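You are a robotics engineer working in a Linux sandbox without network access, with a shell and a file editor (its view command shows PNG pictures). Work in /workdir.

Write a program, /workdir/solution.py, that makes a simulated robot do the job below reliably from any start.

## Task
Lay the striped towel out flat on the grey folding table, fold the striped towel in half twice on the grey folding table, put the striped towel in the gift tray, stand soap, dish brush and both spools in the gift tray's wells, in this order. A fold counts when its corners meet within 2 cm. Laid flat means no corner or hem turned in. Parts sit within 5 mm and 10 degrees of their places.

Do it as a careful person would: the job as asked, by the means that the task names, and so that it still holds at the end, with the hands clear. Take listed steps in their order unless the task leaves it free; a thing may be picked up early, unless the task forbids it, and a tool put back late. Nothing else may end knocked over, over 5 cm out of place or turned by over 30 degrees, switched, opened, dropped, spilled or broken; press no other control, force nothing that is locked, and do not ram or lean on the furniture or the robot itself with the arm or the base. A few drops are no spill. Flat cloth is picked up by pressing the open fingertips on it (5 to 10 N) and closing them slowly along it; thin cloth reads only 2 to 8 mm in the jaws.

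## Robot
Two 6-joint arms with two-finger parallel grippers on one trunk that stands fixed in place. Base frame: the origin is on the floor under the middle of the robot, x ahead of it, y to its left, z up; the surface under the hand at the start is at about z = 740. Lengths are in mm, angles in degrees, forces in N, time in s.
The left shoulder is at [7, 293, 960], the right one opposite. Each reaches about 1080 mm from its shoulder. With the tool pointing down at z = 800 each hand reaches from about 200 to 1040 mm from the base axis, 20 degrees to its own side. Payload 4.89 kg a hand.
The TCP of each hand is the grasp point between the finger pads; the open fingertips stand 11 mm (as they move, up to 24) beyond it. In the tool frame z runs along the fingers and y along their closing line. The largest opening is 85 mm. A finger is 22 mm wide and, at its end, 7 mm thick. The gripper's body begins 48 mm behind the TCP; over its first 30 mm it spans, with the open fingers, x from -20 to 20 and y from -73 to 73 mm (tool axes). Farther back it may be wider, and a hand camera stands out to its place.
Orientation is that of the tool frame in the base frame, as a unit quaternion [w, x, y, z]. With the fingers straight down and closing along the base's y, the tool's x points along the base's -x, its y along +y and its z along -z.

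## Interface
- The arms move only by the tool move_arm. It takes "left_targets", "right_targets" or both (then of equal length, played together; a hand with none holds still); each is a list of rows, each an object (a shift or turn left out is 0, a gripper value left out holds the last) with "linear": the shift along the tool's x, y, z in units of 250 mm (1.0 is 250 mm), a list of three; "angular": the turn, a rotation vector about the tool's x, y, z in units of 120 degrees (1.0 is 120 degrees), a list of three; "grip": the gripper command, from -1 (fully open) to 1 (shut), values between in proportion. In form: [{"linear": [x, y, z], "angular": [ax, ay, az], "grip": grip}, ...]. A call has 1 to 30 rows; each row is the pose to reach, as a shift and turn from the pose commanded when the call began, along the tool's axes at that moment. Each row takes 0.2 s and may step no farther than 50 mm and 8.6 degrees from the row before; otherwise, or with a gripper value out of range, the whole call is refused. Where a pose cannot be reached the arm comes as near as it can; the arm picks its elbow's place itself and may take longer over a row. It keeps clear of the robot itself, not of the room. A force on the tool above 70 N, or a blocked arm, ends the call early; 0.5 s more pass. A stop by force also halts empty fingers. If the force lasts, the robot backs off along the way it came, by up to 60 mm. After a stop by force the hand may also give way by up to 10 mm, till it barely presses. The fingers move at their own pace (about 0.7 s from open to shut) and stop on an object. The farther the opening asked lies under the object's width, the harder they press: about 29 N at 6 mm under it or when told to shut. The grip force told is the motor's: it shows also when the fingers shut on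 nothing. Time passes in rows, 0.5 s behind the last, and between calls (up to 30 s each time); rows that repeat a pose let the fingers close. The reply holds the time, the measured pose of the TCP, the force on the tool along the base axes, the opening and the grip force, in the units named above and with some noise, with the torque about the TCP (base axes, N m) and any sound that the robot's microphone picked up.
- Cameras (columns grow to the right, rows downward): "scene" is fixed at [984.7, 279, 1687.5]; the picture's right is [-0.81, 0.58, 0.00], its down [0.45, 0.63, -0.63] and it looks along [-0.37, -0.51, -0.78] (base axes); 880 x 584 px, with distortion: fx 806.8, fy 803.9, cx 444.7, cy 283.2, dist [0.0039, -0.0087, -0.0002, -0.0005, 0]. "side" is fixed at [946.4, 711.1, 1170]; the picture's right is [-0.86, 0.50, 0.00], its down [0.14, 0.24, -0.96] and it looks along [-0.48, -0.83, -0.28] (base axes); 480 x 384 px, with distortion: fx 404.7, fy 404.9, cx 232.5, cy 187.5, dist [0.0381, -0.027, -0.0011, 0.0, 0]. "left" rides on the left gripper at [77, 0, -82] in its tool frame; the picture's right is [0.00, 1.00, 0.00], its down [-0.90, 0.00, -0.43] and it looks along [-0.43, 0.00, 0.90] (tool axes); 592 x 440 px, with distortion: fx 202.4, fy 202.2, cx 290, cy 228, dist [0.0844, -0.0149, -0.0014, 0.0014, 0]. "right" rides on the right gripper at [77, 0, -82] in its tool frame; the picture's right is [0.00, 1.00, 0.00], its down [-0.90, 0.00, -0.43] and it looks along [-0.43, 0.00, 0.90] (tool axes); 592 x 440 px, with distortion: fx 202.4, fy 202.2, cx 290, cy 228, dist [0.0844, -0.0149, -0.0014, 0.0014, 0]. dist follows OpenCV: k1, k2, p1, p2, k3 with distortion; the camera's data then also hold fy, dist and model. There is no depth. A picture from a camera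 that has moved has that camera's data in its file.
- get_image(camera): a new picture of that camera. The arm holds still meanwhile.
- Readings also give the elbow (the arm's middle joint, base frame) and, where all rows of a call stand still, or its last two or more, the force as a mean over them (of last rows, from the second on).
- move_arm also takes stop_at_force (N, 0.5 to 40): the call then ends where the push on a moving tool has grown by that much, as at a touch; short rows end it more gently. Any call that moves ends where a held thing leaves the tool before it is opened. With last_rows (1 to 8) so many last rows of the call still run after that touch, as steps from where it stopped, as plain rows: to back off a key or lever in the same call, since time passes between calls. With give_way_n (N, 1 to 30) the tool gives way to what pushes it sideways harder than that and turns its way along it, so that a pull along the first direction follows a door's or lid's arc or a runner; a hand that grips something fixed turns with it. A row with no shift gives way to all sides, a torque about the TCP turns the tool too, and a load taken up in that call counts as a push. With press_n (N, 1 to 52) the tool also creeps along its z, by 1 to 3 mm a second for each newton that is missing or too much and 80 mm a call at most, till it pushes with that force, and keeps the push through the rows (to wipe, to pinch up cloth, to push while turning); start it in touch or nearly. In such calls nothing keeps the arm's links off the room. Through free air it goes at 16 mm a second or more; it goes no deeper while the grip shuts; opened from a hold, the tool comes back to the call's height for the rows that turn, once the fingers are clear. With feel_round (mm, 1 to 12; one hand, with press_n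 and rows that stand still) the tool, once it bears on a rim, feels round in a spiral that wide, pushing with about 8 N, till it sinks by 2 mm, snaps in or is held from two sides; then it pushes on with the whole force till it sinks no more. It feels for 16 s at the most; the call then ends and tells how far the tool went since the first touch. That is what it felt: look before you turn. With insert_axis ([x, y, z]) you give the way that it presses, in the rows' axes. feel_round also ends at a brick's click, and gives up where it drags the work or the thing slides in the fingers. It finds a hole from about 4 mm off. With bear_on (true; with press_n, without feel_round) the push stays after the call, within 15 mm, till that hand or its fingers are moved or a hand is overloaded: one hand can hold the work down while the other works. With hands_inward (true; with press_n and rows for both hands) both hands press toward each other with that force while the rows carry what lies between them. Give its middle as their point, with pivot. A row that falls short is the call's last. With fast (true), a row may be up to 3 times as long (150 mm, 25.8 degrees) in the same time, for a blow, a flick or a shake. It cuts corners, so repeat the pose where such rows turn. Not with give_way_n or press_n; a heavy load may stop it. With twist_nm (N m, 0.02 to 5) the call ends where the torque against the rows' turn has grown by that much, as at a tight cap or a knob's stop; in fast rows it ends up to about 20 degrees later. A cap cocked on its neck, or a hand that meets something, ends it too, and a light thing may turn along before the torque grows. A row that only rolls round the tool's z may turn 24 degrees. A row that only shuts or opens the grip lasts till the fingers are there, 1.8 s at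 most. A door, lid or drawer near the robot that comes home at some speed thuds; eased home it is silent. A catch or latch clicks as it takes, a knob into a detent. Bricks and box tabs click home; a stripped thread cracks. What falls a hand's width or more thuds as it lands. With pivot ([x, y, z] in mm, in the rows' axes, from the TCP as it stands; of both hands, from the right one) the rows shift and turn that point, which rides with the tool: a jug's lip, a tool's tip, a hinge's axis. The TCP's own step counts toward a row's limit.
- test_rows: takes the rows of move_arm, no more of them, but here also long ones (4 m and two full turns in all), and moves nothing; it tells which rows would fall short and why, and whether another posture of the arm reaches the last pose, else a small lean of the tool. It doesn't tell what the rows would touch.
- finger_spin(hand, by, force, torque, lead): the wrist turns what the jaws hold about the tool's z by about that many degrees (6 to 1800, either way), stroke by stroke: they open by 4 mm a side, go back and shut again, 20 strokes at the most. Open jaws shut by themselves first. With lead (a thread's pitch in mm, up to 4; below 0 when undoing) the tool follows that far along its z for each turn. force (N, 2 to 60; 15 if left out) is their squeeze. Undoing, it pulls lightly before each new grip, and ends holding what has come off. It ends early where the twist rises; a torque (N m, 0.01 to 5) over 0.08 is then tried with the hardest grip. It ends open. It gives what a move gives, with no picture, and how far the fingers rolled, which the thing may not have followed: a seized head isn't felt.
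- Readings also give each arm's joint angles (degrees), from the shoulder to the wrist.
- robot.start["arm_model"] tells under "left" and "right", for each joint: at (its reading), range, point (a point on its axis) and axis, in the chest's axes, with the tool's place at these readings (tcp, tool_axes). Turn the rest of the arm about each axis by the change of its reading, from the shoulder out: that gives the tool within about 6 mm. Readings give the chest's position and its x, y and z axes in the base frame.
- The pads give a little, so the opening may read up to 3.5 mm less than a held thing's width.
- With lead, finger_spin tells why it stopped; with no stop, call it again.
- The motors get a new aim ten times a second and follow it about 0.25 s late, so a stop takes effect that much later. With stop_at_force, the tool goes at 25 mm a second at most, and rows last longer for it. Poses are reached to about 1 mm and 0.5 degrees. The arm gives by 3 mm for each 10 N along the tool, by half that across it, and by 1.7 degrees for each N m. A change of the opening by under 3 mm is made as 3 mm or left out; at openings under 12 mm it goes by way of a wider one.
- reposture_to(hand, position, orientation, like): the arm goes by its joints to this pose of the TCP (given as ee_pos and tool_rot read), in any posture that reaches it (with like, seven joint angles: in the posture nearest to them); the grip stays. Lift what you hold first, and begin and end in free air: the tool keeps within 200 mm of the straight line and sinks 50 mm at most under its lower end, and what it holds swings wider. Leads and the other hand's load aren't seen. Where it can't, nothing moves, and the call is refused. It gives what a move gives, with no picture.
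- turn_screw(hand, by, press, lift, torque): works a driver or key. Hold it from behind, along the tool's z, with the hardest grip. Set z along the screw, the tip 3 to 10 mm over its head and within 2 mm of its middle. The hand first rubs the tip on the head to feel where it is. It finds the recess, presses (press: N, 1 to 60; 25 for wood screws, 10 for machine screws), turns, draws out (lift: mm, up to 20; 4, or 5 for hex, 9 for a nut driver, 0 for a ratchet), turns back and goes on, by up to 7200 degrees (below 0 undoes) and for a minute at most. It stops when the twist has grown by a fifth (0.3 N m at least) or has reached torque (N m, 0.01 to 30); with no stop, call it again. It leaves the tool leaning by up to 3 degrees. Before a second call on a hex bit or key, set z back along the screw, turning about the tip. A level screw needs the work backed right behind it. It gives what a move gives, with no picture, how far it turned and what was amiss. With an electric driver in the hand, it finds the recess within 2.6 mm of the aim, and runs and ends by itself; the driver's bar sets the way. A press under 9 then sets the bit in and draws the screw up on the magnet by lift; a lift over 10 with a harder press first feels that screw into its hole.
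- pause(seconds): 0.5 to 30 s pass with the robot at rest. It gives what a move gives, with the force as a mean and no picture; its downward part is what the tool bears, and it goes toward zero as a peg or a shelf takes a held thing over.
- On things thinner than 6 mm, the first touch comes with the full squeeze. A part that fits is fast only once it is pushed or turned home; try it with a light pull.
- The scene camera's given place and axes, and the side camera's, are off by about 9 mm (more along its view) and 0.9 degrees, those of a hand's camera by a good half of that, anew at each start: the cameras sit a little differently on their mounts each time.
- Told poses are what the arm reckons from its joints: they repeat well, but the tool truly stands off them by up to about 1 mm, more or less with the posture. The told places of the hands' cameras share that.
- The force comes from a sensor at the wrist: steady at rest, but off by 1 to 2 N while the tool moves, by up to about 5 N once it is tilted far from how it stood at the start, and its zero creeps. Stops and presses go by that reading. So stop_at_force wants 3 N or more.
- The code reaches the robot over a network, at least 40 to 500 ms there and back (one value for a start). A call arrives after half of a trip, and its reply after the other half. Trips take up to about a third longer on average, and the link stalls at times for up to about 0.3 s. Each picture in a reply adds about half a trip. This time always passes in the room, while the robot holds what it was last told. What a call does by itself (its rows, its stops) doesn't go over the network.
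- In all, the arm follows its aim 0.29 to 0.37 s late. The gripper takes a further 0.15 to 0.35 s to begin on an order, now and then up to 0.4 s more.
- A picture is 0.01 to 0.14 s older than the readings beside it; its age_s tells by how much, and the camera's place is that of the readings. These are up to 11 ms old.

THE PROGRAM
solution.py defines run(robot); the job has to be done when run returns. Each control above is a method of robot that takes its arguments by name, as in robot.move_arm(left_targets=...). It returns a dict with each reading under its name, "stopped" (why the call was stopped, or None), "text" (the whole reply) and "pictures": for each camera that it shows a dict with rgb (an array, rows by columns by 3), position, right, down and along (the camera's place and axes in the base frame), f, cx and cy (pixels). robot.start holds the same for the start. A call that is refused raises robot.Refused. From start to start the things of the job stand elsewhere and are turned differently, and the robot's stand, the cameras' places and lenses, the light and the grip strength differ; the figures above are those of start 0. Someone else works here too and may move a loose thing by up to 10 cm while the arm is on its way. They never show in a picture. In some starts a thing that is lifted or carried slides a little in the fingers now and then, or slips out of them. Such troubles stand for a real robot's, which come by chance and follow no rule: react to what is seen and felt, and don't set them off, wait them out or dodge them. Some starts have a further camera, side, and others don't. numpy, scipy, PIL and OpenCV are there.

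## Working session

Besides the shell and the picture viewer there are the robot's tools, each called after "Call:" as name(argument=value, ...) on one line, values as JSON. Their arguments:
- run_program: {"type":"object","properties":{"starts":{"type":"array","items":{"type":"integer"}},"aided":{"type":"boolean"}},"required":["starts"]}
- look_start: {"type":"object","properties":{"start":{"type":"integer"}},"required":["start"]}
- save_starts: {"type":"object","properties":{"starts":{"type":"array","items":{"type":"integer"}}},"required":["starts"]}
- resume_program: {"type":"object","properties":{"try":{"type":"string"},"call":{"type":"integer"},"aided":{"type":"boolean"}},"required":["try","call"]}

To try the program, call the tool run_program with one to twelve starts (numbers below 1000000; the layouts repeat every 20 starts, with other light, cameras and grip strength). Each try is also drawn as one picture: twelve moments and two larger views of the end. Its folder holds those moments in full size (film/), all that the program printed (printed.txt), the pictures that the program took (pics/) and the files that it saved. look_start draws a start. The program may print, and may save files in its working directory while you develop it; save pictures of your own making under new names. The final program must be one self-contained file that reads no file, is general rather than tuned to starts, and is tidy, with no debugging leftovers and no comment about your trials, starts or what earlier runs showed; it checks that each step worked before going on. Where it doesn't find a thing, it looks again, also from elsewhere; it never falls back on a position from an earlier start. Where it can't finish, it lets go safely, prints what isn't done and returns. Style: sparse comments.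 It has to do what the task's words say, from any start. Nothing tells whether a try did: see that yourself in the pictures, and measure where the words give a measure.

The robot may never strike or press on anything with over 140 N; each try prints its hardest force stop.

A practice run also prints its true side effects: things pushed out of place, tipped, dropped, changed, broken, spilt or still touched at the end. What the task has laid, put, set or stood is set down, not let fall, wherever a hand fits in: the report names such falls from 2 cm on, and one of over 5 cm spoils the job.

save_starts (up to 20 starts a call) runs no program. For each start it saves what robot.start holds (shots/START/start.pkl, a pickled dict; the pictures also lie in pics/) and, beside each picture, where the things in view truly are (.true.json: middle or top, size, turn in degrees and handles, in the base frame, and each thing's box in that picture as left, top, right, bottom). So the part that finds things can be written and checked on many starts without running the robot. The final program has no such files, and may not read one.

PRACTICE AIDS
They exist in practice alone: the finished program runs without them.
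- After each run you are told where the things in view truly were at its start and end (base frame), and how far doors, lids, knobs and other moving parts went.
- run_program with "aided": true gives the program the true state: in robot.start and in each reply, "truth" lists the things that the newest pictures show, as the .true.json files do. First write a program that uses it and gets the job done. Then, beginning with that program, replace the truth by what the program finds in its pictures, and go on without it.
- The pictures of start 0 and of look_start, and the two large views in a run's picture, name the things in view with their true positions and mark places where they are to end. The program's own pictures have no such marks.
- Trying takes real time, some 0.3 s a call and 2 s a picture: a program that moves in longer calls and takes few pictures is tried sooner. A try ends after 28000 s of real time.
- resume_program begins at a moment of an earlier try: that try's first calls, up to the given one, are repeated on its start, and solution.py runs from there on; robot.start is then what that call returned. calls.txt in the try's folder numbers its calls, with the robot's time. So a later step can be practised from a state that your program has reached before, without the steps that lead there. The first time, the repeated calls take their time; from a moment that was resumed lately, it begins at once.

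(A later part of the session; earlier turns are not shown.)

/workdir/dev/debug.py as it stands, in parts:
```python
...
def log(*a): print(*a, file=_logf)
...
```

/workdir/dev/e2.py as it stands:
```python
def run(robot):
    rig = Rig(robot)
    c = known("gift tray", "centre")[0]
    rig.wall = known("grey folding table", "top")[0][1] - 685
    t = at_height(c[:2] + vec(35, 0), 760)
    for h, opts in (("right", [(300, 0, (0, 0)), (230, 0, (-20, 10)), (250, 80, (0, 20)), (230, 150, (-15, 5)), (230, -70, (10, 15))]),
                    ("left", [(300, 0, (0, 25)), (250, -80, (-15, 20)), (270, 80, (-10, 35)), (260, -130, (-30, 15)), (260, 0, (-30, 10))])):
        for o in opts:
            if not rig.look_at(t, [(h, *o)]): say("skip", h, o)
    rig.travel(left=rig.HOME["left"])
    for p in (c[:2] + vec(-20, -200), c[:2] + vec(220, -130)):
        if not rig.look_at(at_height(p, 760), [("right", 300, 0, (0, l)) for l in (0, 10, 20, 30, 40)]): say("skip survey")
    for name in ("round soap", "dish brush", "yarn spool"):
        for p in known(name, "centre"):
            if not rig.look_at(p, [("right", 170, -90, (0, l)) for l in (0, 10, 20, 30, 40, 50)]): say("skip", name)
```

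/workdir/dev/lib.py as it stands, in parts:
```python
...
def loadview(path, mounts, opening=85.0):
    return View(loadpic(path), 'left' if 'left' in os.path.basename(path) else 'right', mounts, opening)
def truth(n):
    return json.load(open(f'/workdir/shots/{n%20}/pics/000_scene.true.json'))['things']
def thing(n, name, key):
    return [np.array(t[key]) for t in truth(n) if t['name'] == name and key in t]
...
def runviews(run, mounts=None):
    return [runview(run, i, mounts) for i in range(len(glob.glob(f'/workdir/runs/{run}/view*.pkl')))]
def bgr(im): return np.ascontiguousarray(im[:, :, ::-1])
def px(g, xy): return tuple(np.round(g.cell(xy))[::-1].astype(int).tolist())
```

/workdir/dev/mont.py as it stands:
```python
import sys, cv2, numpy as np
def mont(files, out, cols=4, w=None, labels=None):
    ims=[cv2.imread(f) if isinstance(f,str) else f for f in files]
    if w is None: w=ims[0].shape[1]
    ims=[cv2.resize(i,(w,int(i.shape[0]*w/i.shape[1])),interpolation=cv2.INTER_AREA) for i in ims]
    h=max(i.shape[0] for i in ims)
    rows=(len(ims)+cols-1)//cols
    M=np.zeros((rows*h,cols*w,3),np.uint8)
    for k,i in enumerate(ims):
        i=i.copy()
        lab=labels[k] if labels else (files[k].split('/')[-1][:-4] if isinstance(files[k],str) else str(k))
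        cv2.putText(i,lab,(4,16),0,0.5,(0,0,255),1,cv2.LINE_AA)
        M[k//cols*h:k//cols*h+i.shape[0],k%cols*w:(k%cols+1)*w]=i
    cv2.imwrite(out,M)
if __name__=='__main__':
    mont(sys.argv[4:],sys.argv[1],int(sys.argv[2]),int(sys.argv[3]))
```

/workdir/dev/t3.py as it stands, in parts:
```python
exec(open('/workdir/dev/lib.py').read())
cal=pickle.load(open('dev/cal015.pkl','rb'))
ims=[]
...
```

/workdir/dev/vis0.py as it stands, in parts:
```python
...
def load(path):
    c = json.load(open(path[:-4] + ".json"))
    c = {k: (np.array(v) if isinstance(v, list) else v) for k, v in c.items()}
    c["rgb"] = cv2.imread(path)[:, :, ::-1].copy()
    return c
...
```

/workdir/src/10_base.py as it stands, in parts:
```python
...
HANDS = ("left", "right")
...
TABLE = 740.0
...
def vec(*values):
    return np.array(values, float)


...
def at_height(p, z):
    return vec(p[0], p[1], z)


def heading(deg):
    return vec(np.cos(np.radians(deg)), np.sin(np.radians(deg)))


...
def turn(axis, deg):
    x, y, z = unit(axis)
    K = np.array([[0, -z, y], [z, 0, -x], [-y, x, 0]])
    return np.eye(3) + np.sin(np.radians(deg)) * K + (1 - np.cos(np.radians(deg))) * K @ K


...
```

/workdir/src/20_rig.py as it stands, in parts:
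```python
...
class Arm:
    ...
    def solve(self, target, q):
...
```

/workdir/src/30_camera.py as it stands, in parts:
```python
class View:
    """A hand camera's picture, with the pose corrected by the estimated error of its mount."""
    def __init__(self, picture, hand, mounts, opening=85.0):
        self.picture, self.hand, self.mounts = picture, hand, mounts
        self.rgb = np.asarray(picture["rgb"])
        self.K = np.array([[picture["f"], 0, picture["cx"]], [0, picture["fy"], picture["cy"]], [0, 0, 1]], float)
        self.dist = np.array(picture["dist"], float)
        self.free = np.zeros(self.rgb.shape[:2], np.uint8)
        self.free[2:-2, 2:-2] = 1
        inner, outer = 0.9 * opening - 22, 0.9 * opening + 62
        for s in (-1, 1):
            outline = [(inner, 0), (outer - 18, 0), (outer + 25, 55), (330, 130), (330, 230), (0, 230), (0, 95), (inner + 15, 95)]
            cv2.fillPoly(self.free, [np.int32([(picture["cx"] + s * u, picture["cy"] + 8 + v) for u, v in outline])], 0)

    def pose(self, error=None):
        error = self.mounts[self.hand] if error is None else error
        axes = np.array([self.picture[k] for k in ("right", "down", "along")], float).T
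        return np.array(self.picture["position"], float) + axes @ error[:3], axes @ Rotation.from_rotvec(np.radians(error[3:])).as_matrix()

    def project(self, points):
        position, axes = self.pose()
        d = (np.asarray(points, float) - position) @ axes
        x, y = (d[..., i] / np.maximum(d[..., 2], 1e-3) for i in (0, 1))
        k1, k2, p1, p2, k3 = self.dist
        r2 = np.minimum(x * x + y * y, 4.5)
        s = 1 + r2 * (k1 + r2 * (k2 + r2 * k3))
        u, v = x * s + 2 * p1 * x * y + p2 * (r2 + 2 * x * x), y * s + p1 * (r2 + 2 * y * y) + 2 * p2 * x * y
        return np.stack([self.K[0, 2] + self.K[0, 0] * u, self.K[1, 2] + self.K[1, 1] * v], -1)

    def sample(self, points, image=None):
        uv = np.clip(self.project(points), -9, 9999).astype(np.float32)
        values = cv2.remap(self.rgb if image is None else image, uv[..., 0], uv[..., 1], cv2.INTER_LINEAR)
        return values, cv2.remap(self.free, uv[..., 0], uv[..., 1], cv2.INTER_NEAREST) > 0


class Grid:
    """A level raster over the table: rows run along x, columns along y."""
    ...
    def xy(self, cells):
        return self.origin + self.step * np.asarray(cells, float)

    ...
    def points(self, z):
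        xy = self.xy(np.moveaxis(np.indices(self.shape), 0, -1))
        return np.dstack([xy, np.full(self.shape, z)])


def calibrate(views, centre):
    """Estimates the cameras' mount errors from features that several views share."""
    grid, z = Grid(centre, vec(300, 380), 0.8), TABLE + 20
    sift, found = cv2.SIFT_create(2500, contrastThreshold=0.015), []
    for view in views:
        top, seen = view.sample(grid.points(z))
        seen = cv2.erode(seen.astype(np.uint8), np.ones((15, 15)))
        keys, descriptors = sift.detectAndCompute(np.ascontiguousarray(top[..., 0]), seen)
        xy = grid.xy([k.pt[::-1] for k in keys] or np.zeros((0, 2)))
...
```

View /workdir/view/a.png

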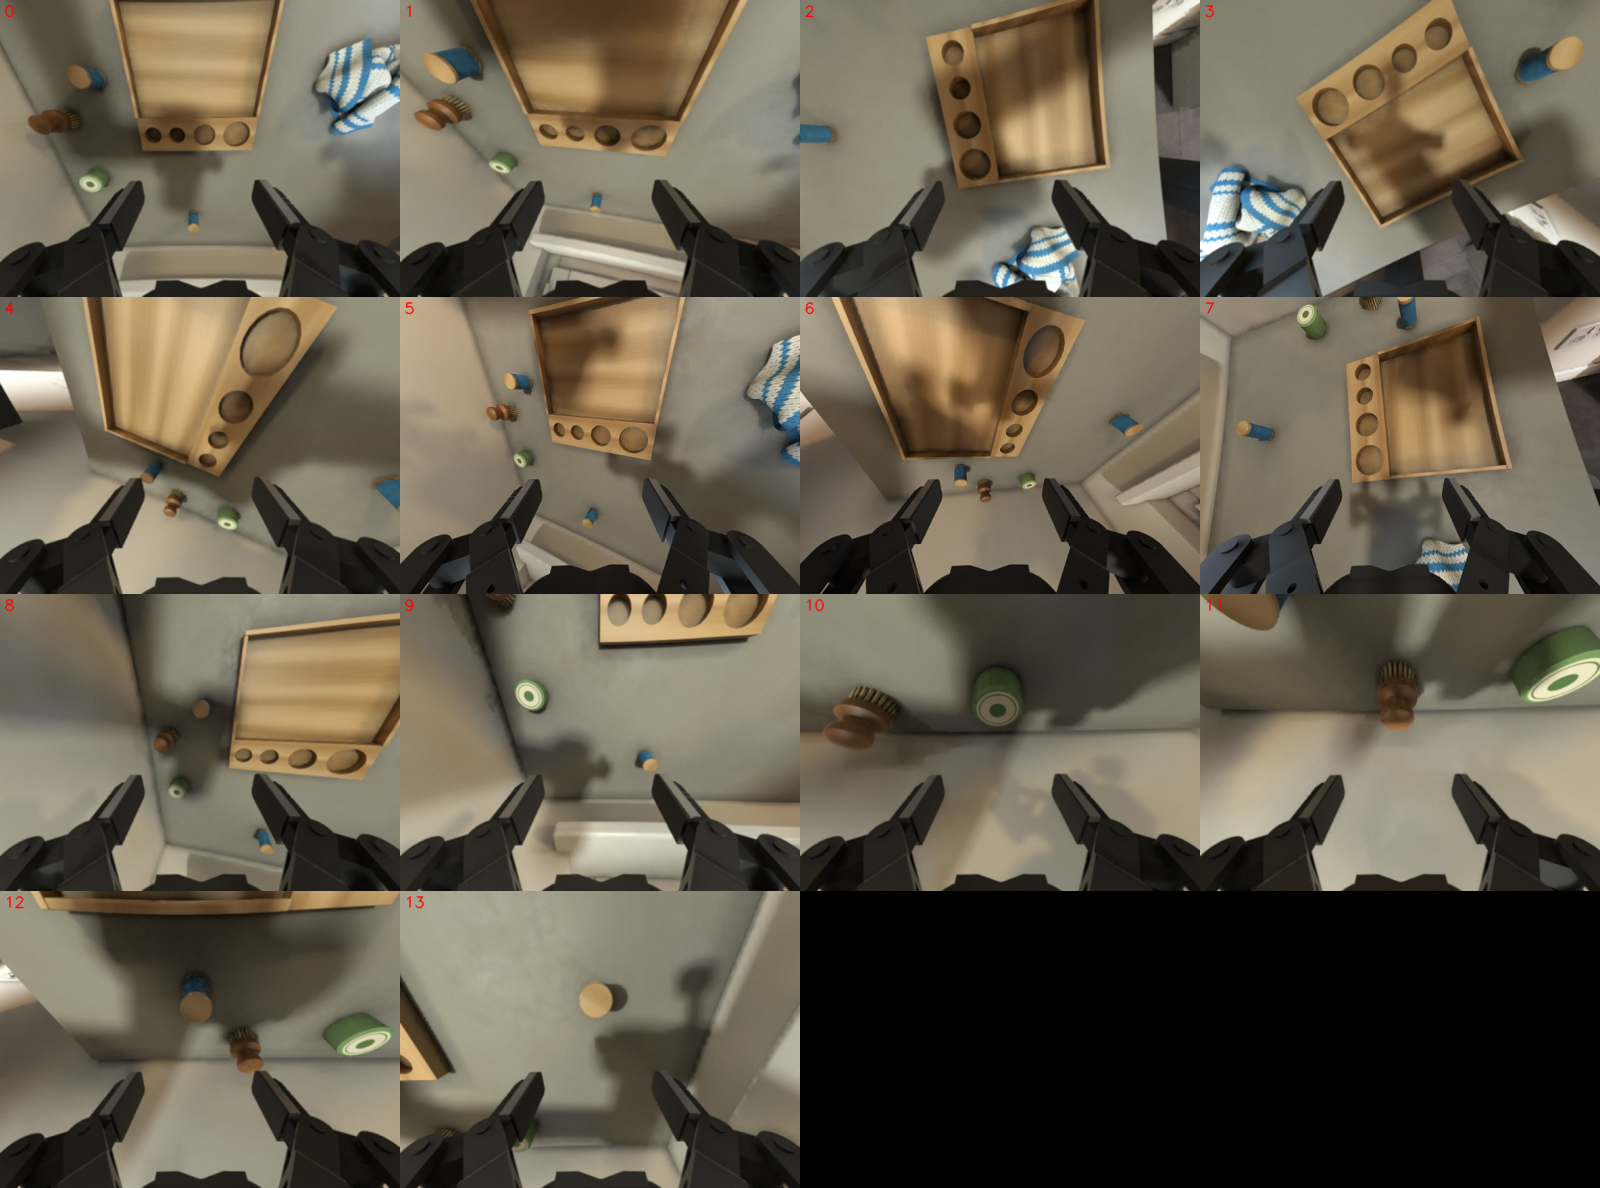

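```bash
cd /workdir && python3 - <<'EOF'
s=open('src/30_camera.py').read()
s=s[:s.index('def calibrate(')]
s=s.replace('''    def project(self, points):
        position, axes = self.pose()
''','''    def project(self, points, error=None):
        position, axes = self.pose(error)
''')
s=s.replace('''        self.free = np.zeros(''','''        self.log = np.log(self.rgb.astype(np.float32) + 8)
        self.free = np.zeros(''')
s=s.replace('''    def sample(self, points, image=None):''','''    def sample(self, image, points):''').replace("self.rgb if image is None else image","image")
s+='''def find_edges(view, image, points, normals, reach):
    """Pixels near the given points where the image rises most steeply along the normals."""
    uv = view.project(points)
    way = view.project(points + normals) - uv
    offsets = np.linspace(-reach, reach, 33)
    offsets = np.r_[2 * offsets[0] - offsets[1], offsets, 2 * offsets[-1] - offsets[-2]]
    values, seen = view.sample(image, points[:, None] + offsets[:, None] * normals[:, None])
    slope = (values[:, 2:] - values[:, :-2]) / (offsets[2] - offsets[0])
    slope = ndimage.gaussian_filter1d(slope, 1.5, axis=1, mode="nearest")
    best = (slope * np.exp(-0.5 * (offsets[1:-1] / reach) ** 2)).argmax(1).clip(1, 31)
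    before, peak, after = (slope[np.arange(len(best)), best + i] for i in (-1, 0, 1))
    shift = offsets[best + 1] + (offsets[1] - offsets[0]) * np.clip((before - after) / np.minimum(before - 2 * peak + after, -1e-9) / 2, -1, 1)
    along = view.project(points + np.cross(normals, Z)) - uv
    across = along[:, ::-1] * (1, -1) / (np.linalg.norm(along, axis=1)[:, None] + 1e-9)
    steep = peak / (np.abs((way * across).sum(1)) + 1e-9)
    valid = seen.all(1) & (best > 1) & (best < 31)
    return view.project(points + shift[:, None] * normals), across, np.where(valid, steep, 0), seen.all(1)


'''
open('src/30_camera.py','w').write(s)
EOF
cat > dev/t4.py <<'EOF'
exec(open('/workdir/dev/lib.py').read())
np.set_printoptions(precision=2)
G0=vec(86,85,13,-47,-98, 27.5,23,17.2, 760,764, -118,51,117)
def model(G):
    P,N=[],[]
    for y,r in zip(G[1:5],G[[5,6,7,7]]):
        a=np.array([heading(d) for d in np.arange(0,360,12)])
        P.append(np.c_[vec(G[0],y)+r*a,np.full(len(a),G[8])]); N.append(np.c_[a,0*a[:,0]])
    t=np.linspace(-105,105,25); u=np.linspace(-108,40,18)
    P+= [np.c_[0*t+G[10],t,0*t+G[9]],np.c_[0*t+G[11],t,0*t+G[8]],np.c_[u,0*u+G[12],0*u+G[9]],np.c_[u,0*u-G[12],0*u+G[9]]]
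    N+= [np.tile(-X,(25,1)),np.tile(X,(25,1)),np.tile(Y,(18,1)),np.tile(-Y,(18,1))]
    return np.vstack(P),np.vstack(N)
def place(t,P,N=None):
    R=turn(Z,t[2]); return P@R.T+vec(t[0],t[1],0) if N is None else (P@R.T+vec(t[0],t[1],0),N@R.T)
def fit(vs,tray,G,freeG=False):
    m=vs[0].mounts; x=np.r_[m['left'],m['right'],tray]
    for reach in (16,10,6,3,2.5):
        P,N=place(x[12:],*model(G)); obs=[]
        for v in vs:
            if not hasattr(v,'g'): v.g=cv2.GaussianBlur(v.log.mean(2),(0,0),0.7)
            uv,ac,st,seen=find_edges(v,v.g,P,N,reach); ok=st>0.02
            obs.append((v,ok,uv[ok],ac[ok],np.minimum(st[ok]/0.08,1),seen))
        def res(x,G=G,P0=model(G)[0]):
            P=place(x[12:15],P0)
            return np.concatenate([x[:12]/np.tile([4,4,6,.5,.5,.5],2)*0.3]+[((v.project(P[ok],x[:12].reshape(2,6)[HANDS.index(v.hand)])-uv)*ac).sum(1)*w for v,ok,uv,ac,w,_ in obs])
        x=least_squares(res,x,loss='cauchy',f_scale=reach/8,x_scale=[5,5,5,1,1,1]*2+[5,5,1],max_nfev=15).x
        m['left'],m['right']=x[:6],x[6:12]
    r=res(x)[12:]
    return x,res,(abs(r)<0.7).sum()/sum(o[5].sum() for o in obs),np.median(abs(r))
runs=[0,1,2,3,5,7,9,12,13,16,18,19]
D={}
for n in runs:
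    vs=runviews(f'016_start{n}',{h:np.zeros(6) for h in HANDS}); D[n]=vs[:-6]
G=G0.copy()
for it in range(3):
    R={};xs={}
    for n in runs:
        c=thing(n,'gift tray','centre')[0]
        t=time.time()
        x,res,inl,med=fit(D[n],vec(c[0],c[1],0),G); R[n]=res; xs[n]=x
        if it==2: print(n,len(D[n]),x[:6],x[6:12],x[12:]-vec(c[0],c[1],0),round(inl,2),round(med,2),round(time.time()-t,1))
    # shared geometry, with the trays tied to their true places
    def allres(y):
        P0=model(y[:13])[0]; out=[]
        for k,n in enumerate(runs):
            c=thing(n,'gift tray','centre')[0]; x=y[13+15*k:28+15*k]
            out+= [R[n](x,None,P0),(x[12:]-vec(c[0],c[1],0))*vec(.4,.4,1)]
        return np.concatenate(out)
    y0=np.r_[G,np.concatenate([xs[n] for n in runs])]
    for _ in range(3):
        r=allres(y0); J=np.array([(allres(y0+1e-3*e)-r)/1e-3 for e in np.eye(len(y0))]).T
        w=1/(1+(r/0.4)**2); y0=y0-np.linalg.solve((J.T*w)@J,(J.T*w)@r)
    G=y0[:13]; print('G',G)
pickle.dump({n:D[n][0].mounts for n in runs},open('dev/cal016.pkl','wb'))
old=pickle.load(open('dev/cal015.pkl','rb'))
for n in runs:
    if n in old: print(n,old[n]['left']-D[n][0].mounts['left'],old[n]['right']-D[n][0].mounts['right'])
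EOF
sed -i 's/^def truth(n):/import functools\n@functools.cache\ndef truth(n):/' dev/lib.py; time python3 dev/t4.py
```

```text
G [  88.68   85.65   15.16  -44.71  -96.37   27.84   23.44   17.43  759.41  762.61 -119.07   52.29  118.7 ]
G [  88.9    85.55   15.64  -44.16  -95.9    28.09   23.54   17.49  759.16  762.32 -119.54   52.2   118.95]
0 8 [-8.56 -2.9   1.92 -0.57 -0.38  0.54] [ 0.01  3.22 -0.38 -0.08  0.35  0.11] [ 0.39  0.77 -0.39] 0.96 0.2 0.3
1 9 [ 0.88  2.81 -7.83  0.02  0.01 -0.05] [ 1.62 -4.79 -0.11  0.23 -0.53  0.76] [-0.1   0.8  -0.27] 0.85 0.27 0.4
2 8 [0.25 1.33 0.95 0.69 1.2  0.38] [-1.58  1.86  8.47 -0.17  0.    0.81] [-0.39  1.95 -0.23] 0.84 0.26 0.4
3 10 [ 3.5  -4.89  3.9  -0.12  0.13  0.19] [ 2.73  4.85 -8.7  -0.28  0.1   0.66] [ 0.17  0.86 -0.11] 0.98 0.16 0.3
5 9 [-1.8   3.54  3.8  -0.29  0.21 -0.03] [ 0.3  -1.14  6.73 -0.26 -0.47  0.35] [ 0.27  1.08 -0.26] 0.9 0.22 0.3
7 7 [-0.9   1.56  2.55 -0.79  0.62 -0.27] [ 4.64  3.64  7.8   0.19 -0.2  -0.11] [0.47 0.05 0.33] 0.97 0.17 0.2
9 9 [-0.07  0.17  4.31 -0.4  -0.05  1.09] [-3.74 -4.72  8.37 -0.2  -0.25  0.38] [-1.06  1.54 -0.63] 0.86 0.25 0.4
12 8 [ 0.91 -4.71 -0.68 -0.7  -0.7   0.43] [-0.77 -3.38  1.41 -0.37 -0.37  0.17] [ 0.07  0.2  -0.35] 0.93 0.23 0.3
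13 8 [ 3.2  -3.63 -2.   -0.58 -0.2   0.32] [ 3.2   2.11  6.04  0.14  0.42 -0.53] [0.58 0.32 0.1 ] 0.91 0.24 0.4
16 8 [ 2.7   4.66 -3.27  0.46 -0.2   0.33] [ 5.06 -2.9   7.68 -0.02 -0.16  0.23] [-0.55  1.28 -0.46] 0.9 0.22 0.4
18 8 [-5.56  2.42  8.18 -0.51 -0.48  0.76] [-3.99 -0.89 -0.62 -0.17 -0.94  0.5 ] [ 0.28  0.54 -0.4 ] 0.93 0.23 0.4
19 7 [-0.53 -2.14 -4.23 -0.95  0.02  0.56] [ 5.2  -2.75  3.21  0.29 -0.06  0.27] [-0.18  1.04 -0.41] 0.95 0.2 0.3
G [  88.96   85.5    15.71  -44.04  -95.78   28.13   23.55   17.5   759.09  762.28 -119.57   52.22  118.94]
0 [-0.57  0.85  0.16  0.15  0.18 -0.03] [ 0.88  0.82  0.51  0.31 -0.1   0.07]
1 [ 1.57 -2.12 -3.08 -0.6  -0.24 -0.38] [-0.62  0.39 -1.73  0.04  0.04 -0.42]
3 [ 0.09  0.54  0.2   0.06  0.16 -0.59] [ 1.33  0.26  0.3   0.09 -0.02 -0.58]
5 [-0.44  1.89 -3.47  0.25  0.12  0.19] [ 0.49  0.81 -4.36 -0.02 -0.05  0.15]
9 [ 0.55 -0.22 -1.01  0.09  0.1  -0.98] [ 0.72 -1.22 -2.6  -0.31  0.02 -0.85]
13 [ 0.32  1.43 -0.6   0.15  0.02 -0.2 ] [-1.54  0.86 -2.28  0.01  0.29  0.09]
16 [-0.38 -3.37 -4.11 -0.72  0.2  -0.32] [ 0.66 -1.13 -3.89 -0.38 -0.2  -0.39]
19 [-1.39  0.07  1.25 -0.1   0.52 -0.84] [ 0.76  0.65  1.8   0.2   0.14 -0.82]
real	0m28.460s
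user	0m43.908s
sys	0m0.427s
```

```bash
cd /workdir && sed -i "s/D\[n\]=vs\[:-6\]/D[n]=vs[:-4]+[loadview(f'runs\/016_start{n}\/pics\/000_{h}.png',vs[0].mounts) for h in HANDS]/" dev/t4.py && python3 dev/t4.py && cat >> dev/t4.py <<'EOF'
ims=[]
for n in (9,16):
  c=thing(n,'gift tray','centre')[0]
  for v in D[n][:8]:
    g=Grid(c+vec(60,0,0),vec(80,140),0.5); im=bgr(v.sample(v.rgb,g.points(759))[0])
    for p in place(xs[n][12:],model(G)[0]):
        pos=v.pose()[0]; q=pos+(p-pos)*(759-pos[2])/(p[2]-pos[2])
        cv2.circle(im,px(g,q),1,(255,0,0),-1)
    ims.append(im)
mont(ims,'view/a.png',3,530)
EOF
python3 dev/t4.py >/dev/null
```

```text
G [  88.9    85.56   14.96  -45.06  -96.85   27.89   23.45   17.46  759.18  763.18 -118.73   52.47  118.46]
G [  89.15   85.77   15.62  -44.42  -96.39   28.16   23.6    17.57  758.95  762.79 -119.71   52.31  119.04]
0 12 [-8.94 -1.97  1.65 -0.46 -0.14 -0.09] [ 0.15  3.66 -0.95 -0.01  0.47 -0.36] [0.33 0.45 0.12] 0.94 0.2 0.5
1 13 [ 3.    1.85 -8.48 -0.18 -0.28 -0.35] [ 1.75 -4.4  -0.74  0.28 -0.48  0.47] [-0.16  0.65  0.05] 0.88 0.24 0.4
2 12 [ 2.66  0.58 -0.16  0.46  0.78  0.4 ] [-0.78  2.06  7.81 -0.17 -0.05  0.4 ] [-0.41  1.71  0.14] 0.85 0.25 0.5
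3 14 [ 4.21 -4.71  3.4  -0.11  0.08 -0.13] [ 3.19  5.13 -9.37 -0.25  0.09  0.37] [0.16 0.74 0.14] 0.97 0.16 0.3
5 13 [-1.81  3.57  3.4  -0.32  0.33 -0.37] [ 0.72 -1.06  6.03 -0.28 -0.45 -0.01] [0.25 0.87 0.12] 0.9 0.2 0.5
7 11 [-0.08  2.    1.64 -0.77  0.4  -0.13] [ 4.94  4.18  7.25  0.26 -0.35  0.14] [0.48 0.28 0.05] 0.96 0.19 0.3
9 13 [ 0.22 -0.1   3.91 -0.46  0.09  0.44] [-3.1  -4.76  7.71 -0.25 -0.15 -0.41] [-1.1   1.02  0.15] 0.86 0.25 0.5
12 12 [-0.39 -3.06 -0.1  -0.39 -0.34 -0.01] [-0.52 -3.08  0.78 -0.34 -0.29 -0.25] [ 0.02 -0.08  0.11] 0.93 0.21 0.4
13 12 [ 4.4  -3.24 -2.53 -0.54 -0.43  0.22] [ 2.82  2.19  5.21  0.11  0.48 -0.42] [0.57 0.45 0.01] 0.91 0.22 0.4
16 12 [ 2.07  4.28 -3.78  0.38  0.04 -0.07] [ 5.38 -3.32  6.92 -0.15 -0.09 -0.21] [-0.6   1.02  0.02] 0.91 0.22 0.5
18 12 [-6.54  3.19  7.62 -0.41 -0.13  0.24] [-4.37 -0.98 -1.39 -0.25 -0.69 -0.04] [0.2  0.25 0.2 ] 0.94 0.22 0.5
19 11 [-0.49 -1.93 -4.84 -0.96  0.14  0.02] [ 5.13 -2.88  2.49  0.23  0.09 -0.14] [-0.23  0.77  0.05] 0.95 0.19 0.3
G [  89.21   85.83   15.75  -44.29  -96.28   28.2    23.63   17.61  758.87  762.65 -119.86   52.31  119.17]
0 [-0.19 -0.08  0.43  0.05 -0.06  0.61] [ 0.73  0.39  1.08  0.24 -0.22  0.54]
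1 [-0.54 -1.16 -2.43 -0.39  0.06 -0.09] [-0.74  0.   -1.09 -0.01 -0.01 -0.13]
3 [-0.62  0.36  0.71  0.05  0.21 -0.27] [ 0.87 -0.03  0.97  0.06 -0.01 -0.29]
5 [-0.42  1.85 -3.07  0.28  0.    0.53] [ 0.07  0.74 -3.66  0.   -0.07  0.51]
9 [ 0.26  0.05 -0.61  0.16 -0.05 -0.33] [ 0.08 -1.19 -1.95 -0.26 -0.09 -0.06]
13 [-0.88  1.03 -0.07  0.11  0.25 -0.11] [-1.16  0.78 -1.45  0.04  0.22 -0.01]
16 [ 0.25 -2.99 -3.6  -0.64 -0.05  0.08] [ 0.34 -0.71 -3.13 -0.25 -0.27  0.05]
19 [-1.43 -0.15  1.87 -0.09  0.4  -0.29] [ 0.83  0.79  2.53  0.26 -0.   -0.41]
```

View /workdir/view/a.png

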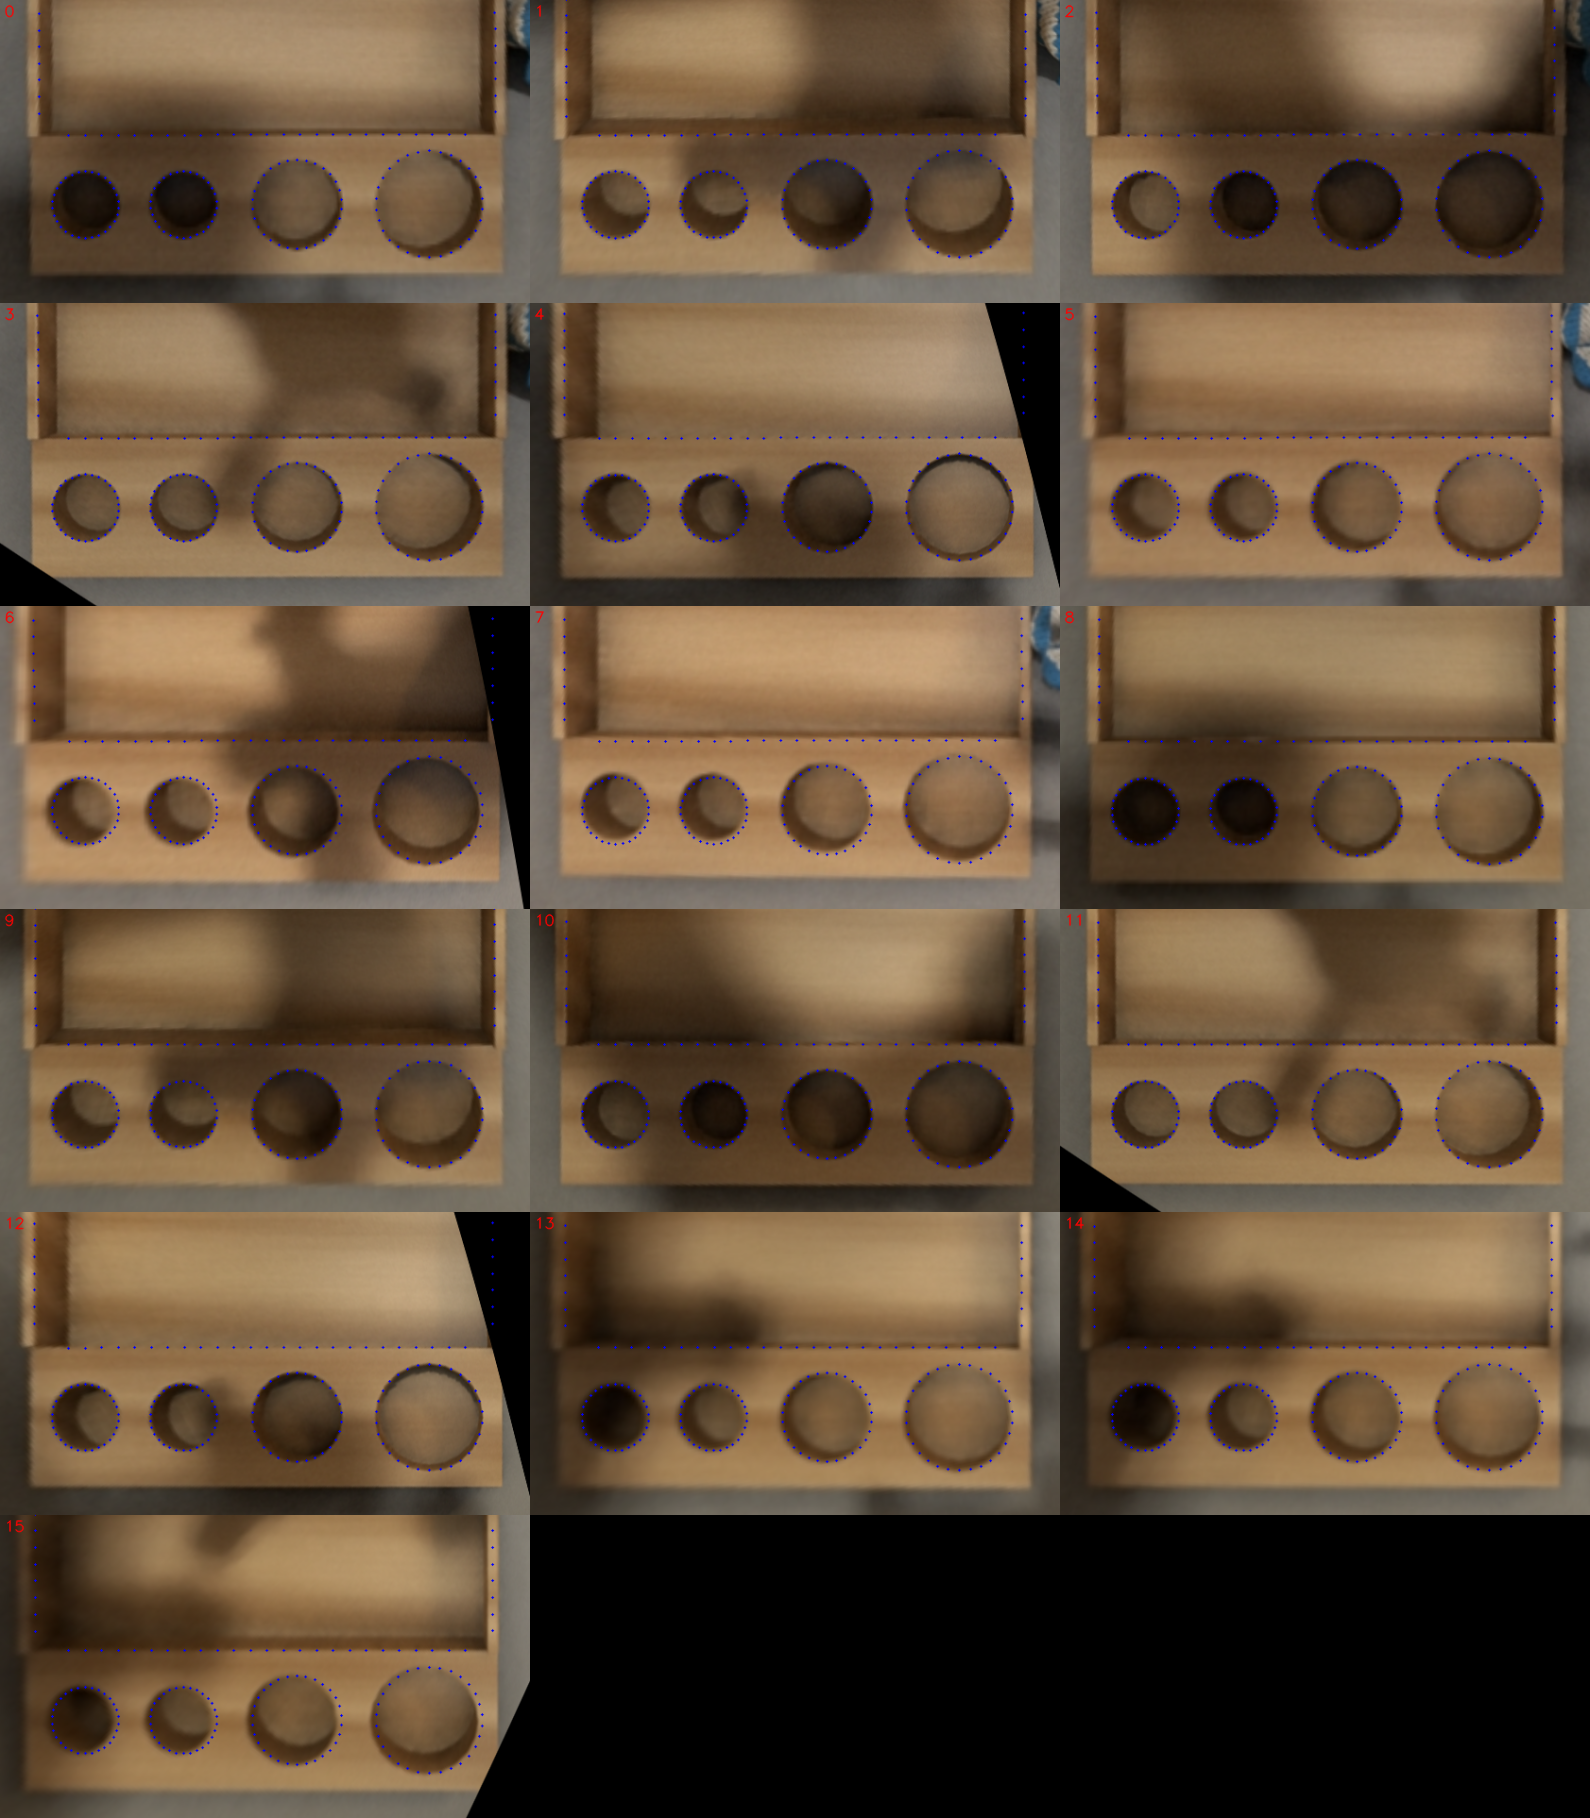

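```bash
cd /workdir && cat > src/40_tray.py <<'EOF'
class Tray:
    """The gift tray; in its own frame the wells lie along the +x side, the largest at +y."""

    PLATE, RIM, FLOOR = TABLE + 19, TABLE + 23, TABLE + 5
    BAY = vec(-33.7, 0), vec(86, 119)
    WELLS = [(vec(89, y), r) for y, r in ((85.6, 28), (15.7, 23.5), (-44.2, 17.5), (-96, 17.5))]

    def __init__(self, x, y, yaw):
        self.place, self.turn = vec(x, y, yaw), turn(Z, yaw)

    def world(self, points):
        return np.asarray(points, float) @ self.turn.T + at_height(self.place, 0)

    def local(self, points):
        return (np.asarray(points, float)[..., :2] - self.place[:2]) @ self.turn[:2, :2]

    def distance(self, points):
        return np.linalg.norm(np.maximum(np.abs(self.local(points)) - 126, 0), axis=-1)

    def well(self, index):
        return self.world(at_height(self.WELLS[index][0], self.PLATE))

    @classmethod
    def edges(cls):
        """Points on the upper edges of the wells and the bay, and the ways to their brighter side."""
        ring = np.array([at_height(heading(a), 0) for a in range(0, 360, 12)])
        points, normals = [at_height(c, cls.PLATE) + r * ring for c, r in cls.WELLS], [ring] * 4
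        middle, half = (at_height(v, 0) for v in cls.BAY)
        for normal, z in ((X, cls.PLATE), (-X, cls.RIM), (Y, cls.RIM), (-Y, cls.RIM)):
            points.append(middle + z * Z + half * (normal + np.linspace(-0.88, 0.88, 22)[:, None] * np.cross(normal, Z)))
            normals.append(np.tile(normal, (22, 1)))
        return np.vstack(points), np.vstack(normals)

    def refine(self, views, mounts=None, reaches=(16, 10, 6, 3, 2.5)):
        """The tray fitted to the views, and the share of its edges found; given `mounts`, these are fitted too."""
        points, normals = self.edges()
        images = [cv2.GaussianBlur(v.log.mean(2), (0, 0), 0.7) for v in views]
        x = np.concatenate([self.place] + [mounts[h] for h in HANDS if mounts])
        prior = 0.3 / np.tile([4, 4, 6, 0.5, 0.5, 0.5], 2)[:len(x) - 3]

        def misses(x):
            errors, world = dict(zip(HANDS, x[3:].reshape(-1, 6))), Tray(*x[:3]).world(points)
            return np.concatenate([x[3:] * prior] + [
                ((v.project(world, errors.get(v.hand)) - uv) * across).sum(1) * np.minimum(steep / 0.08, 1) * (steep > 0.02)
                for v, (uv, across, steep, _) in zip(views, found)])

        for reach in reaches:
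            tray = Tray(*x[:3])
            found = [find_edges(v, image, tray.world(points), normals @ tray.turn.T, reach) for v, image in zip(views, images)]
            x = least_squares(misses, x, loss="cauchy", f_scale=reach / 8, max_nfev=15, x_scale=([5, 5, 1] + [5, 5, 5, 1, 1, 1] * 2)[:len(x)]).x
            if mounts:
                mounts.update(zip(HANDS, x[3:].reshape(2, 6)))
        hits = (np.abs(misses(x)[len(prior):]) < 1) & (np.concatenate([f[2] for f in found]) > 0.02)
        return Tray(*x[:3]), hits.sum() / max(sum(f[3].sum() for f in found), 90)

    @classmethod
    def sight(cls, view):
        """Finds the tray in one view as a wooden square with the right edges."""
        grid = Grid(view.pose()[0] * (0, 1, 0) + 650 * X, vec(480, 620), 6)
        colour, seen = view.sample(view.log, grid.points(cls.PLATE))
        wood, seen = np.clip(colour[..., 0] - colour[..., 2], 0, 0.8) * seen, seen.astype(np.float32)
        cells, best = np.moveaxis(np.indices((71, 71)) - 35, 0, -1) * grid.step, (-1, None, 0)
        for yaw in range(-45, 45, 5):
            size = np.abs(cells @ turn(Z, yaw)[:2, :2]).max(2)
            kernels = [np.float32(k / k.sum()) for k in (size < 122, (size > 130) & (size < 150))]
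            (inner, shown), (outer, round_shown) = ([cv2.filter2D(m, -1, k, borderType=cv2.BORDER_CONSTANT) for m in (wood, seen)] for k in kernels)
            score = (inner / np.maximum(shown, 0.6) - outer / np.maximum(round_shown, 0.01)) * (round_shown > 0.4)
            if score.max() > best[0]:
                best = score.max(), grid.xy(np.unravel_index(score.argmax(), score.shape)), yaw
        return max((cls(*best[1], best[2] + k).refine([view]) for k in (0, 90, 180, -90)), key=lambda fit: fit[1])


EOF
cat > dev/t5.py <<'EOF'
exec(open('/workdir/dev/lib.py').read())
np.set_printoptions(precision=2)
z={h:np.zeros(6) for h in HANDS}
for n in range(20):
    d=pickle.load(open(f'shots/{n}/start.pkl','rb')); c=thing(n,'gift tray','centre')[0]
    o=[]
    for h in HANDS:
        t=time.time(); tr,s=Tray.sight(View(d['pictures'][h],h,z)); o+=[(tr.place-vec(c[0],c[1],0)).round(),round(s,2)]
    print(n,*o,round(time.time()-t,2))
cal=pickle.load(open('dev/cal016.pkl','rb')); ims=[]
for n in cal:
    vs=runviews(f'016_start{n}',cal[n]); tb=thing(n,'grey folding table','top')[0]
    g=Grid(tb+vec(0,-560,0),vec(430,200),2)
    for v in vs[-6:-4]:
        im=bgr(v.sample(v.rgb,g.points(740))[0])
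        for x in (-350,350): cv2.circle(im,px(g,tb[:2]+vec(x,-685)),3,(0,0,255),1)
        ims.append(im)
mont(ims,'view/a.png',8,200)
EOF
python3 dev/t5.py
```

```text
0 [-1. 10.  0.] 0.98 [-2. -5. -1.] 0.93 0.3
1 [-3. 10. -0.] 0.61 [7. 3. 0.] 1.0 0.26
2 [  4. -10.  -0.] 0.78 [-4.  4.  0.] 0.77 0.27
3 [ 3. -8. -0.] 0.92 [-18.  -9.   3.] 0.85 0.26
4 [-8.  6. -0.] 0.75 [3. 8. 0.] 0.7 0.27
5 [-9. -0. -0.] 0.97 [-1.  3.  1.] 0.87 0.26
6 [ 3. -9.  1.] 0.93 [-6. -4. -0.] 0.94 0.28
7 [-8. -2. -0.] 0.98 [-1. -1. -0.] 0.87 0.3
8 [ 0.  6. -0.] 0.8 [ 2. -0.  0.] 0.97 0.27
9 [-2. -4.  1.] 0.89 [3. 6. 0.] 0.81 0.29
10 [-6. -3. -0.] 0.98 [-1. 15. -0.] 0.56 0.26
11 [1. 1. 0.] 0.99 [  2. -17.   0.] 0.67 0.28
12 [1. 4. 0.] 0.96 [ 1.  3. -0.] 0.97 0.25
13 [-11.  24. 181.] 0.41 [-1. -6. -1.] 0.95 0.26
14 [ -9.  21. -90.] 0.43 [-5.  1.  0.] 0.73 0.25
15 [-0.  8.  1.] 0.9 [2. 0. 1.] 0.78 0.27
16 [-1.  2.  0.] 0.97 [ 1. -4.  0.] 0.78 0.27
17 [-3. 23. -4.] 0.59 [-6. -6.  0.] 0.98 0.26
18 [-5.  3.  1.] 0.85 [-1.  9.  0.] 0.95 0.25
19 [-3.  4.  0.] 0.91 [ 5. -4.  0.] 0.84 0.28
```

View /workdir/view/a.png

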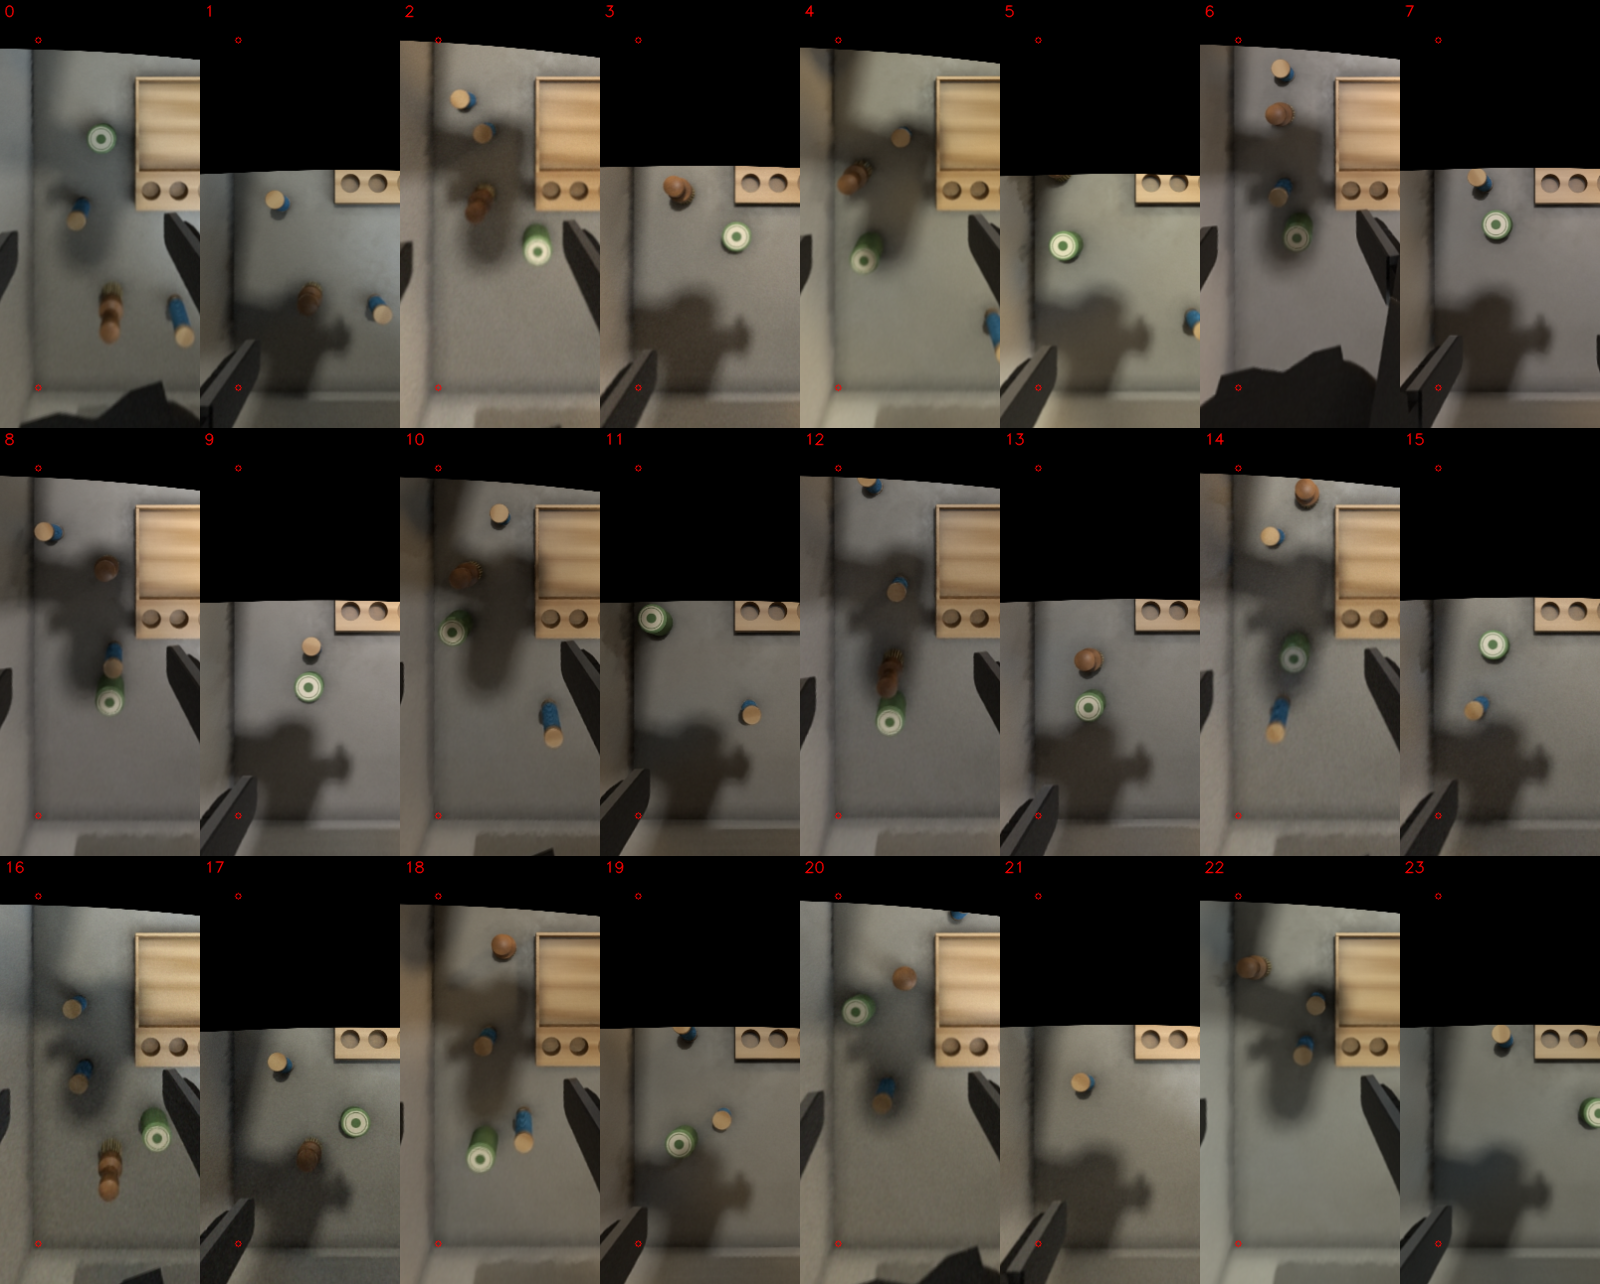

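```bash
cd /workdir && ls runs/008_start2/pics/*.png | tr '\n' ' '; python3 - <<'EOF'
exec(open('/workdir/dev/lib.py').read())
cal=pickle.load(open('dev/cal016.pkl','rb'))
f=sorted(glob.glob('runs/008_start2/pics/*_left.png'))[-1]; print(f)
v=loadview(f,cal[2]); g=Grid((575,108),vec(170,240),0.5)
im,seen=v.sample(v.rgb,g.points(742)); L=v.sample(v.log,g.points(742))[0]
b=L[...,2]-L[...,0]; im=bgr(im)
for c in [[697, 310, 741], [709, -75, 741], [447, -94, 741], [442, 300, 741]]: cv2.circle(im,px(g,c),4,(0,0,255),1)
cv2.imwrite('view/a.png',np.hstack([im,cv2.cvtColor(np.uint8(np.clip(b*200+80,0,255)),8)])[:, :])
EOF
```

```text
runs/008_start2/pics/074_left.png runs/008_start2/pics/079_left.png runs/008_start2/pics/080_right.png runs/008_start2/pics/084_left.png runs/008_start2/pics/085_right.png runs/008_start2/pics/087_left.png runs/008_start2/pics/089_right.png runs/008_start2/pics/091_left.png runs/008_start2/pics/096_left.png runs/008_start2/pics/097_right.png runs/008_start2/pics/102_left.png runs/008_start2/pics/103_right.png runs/008_start2/pics/105_left.png runs/008_start2/pics/105_left.png
```

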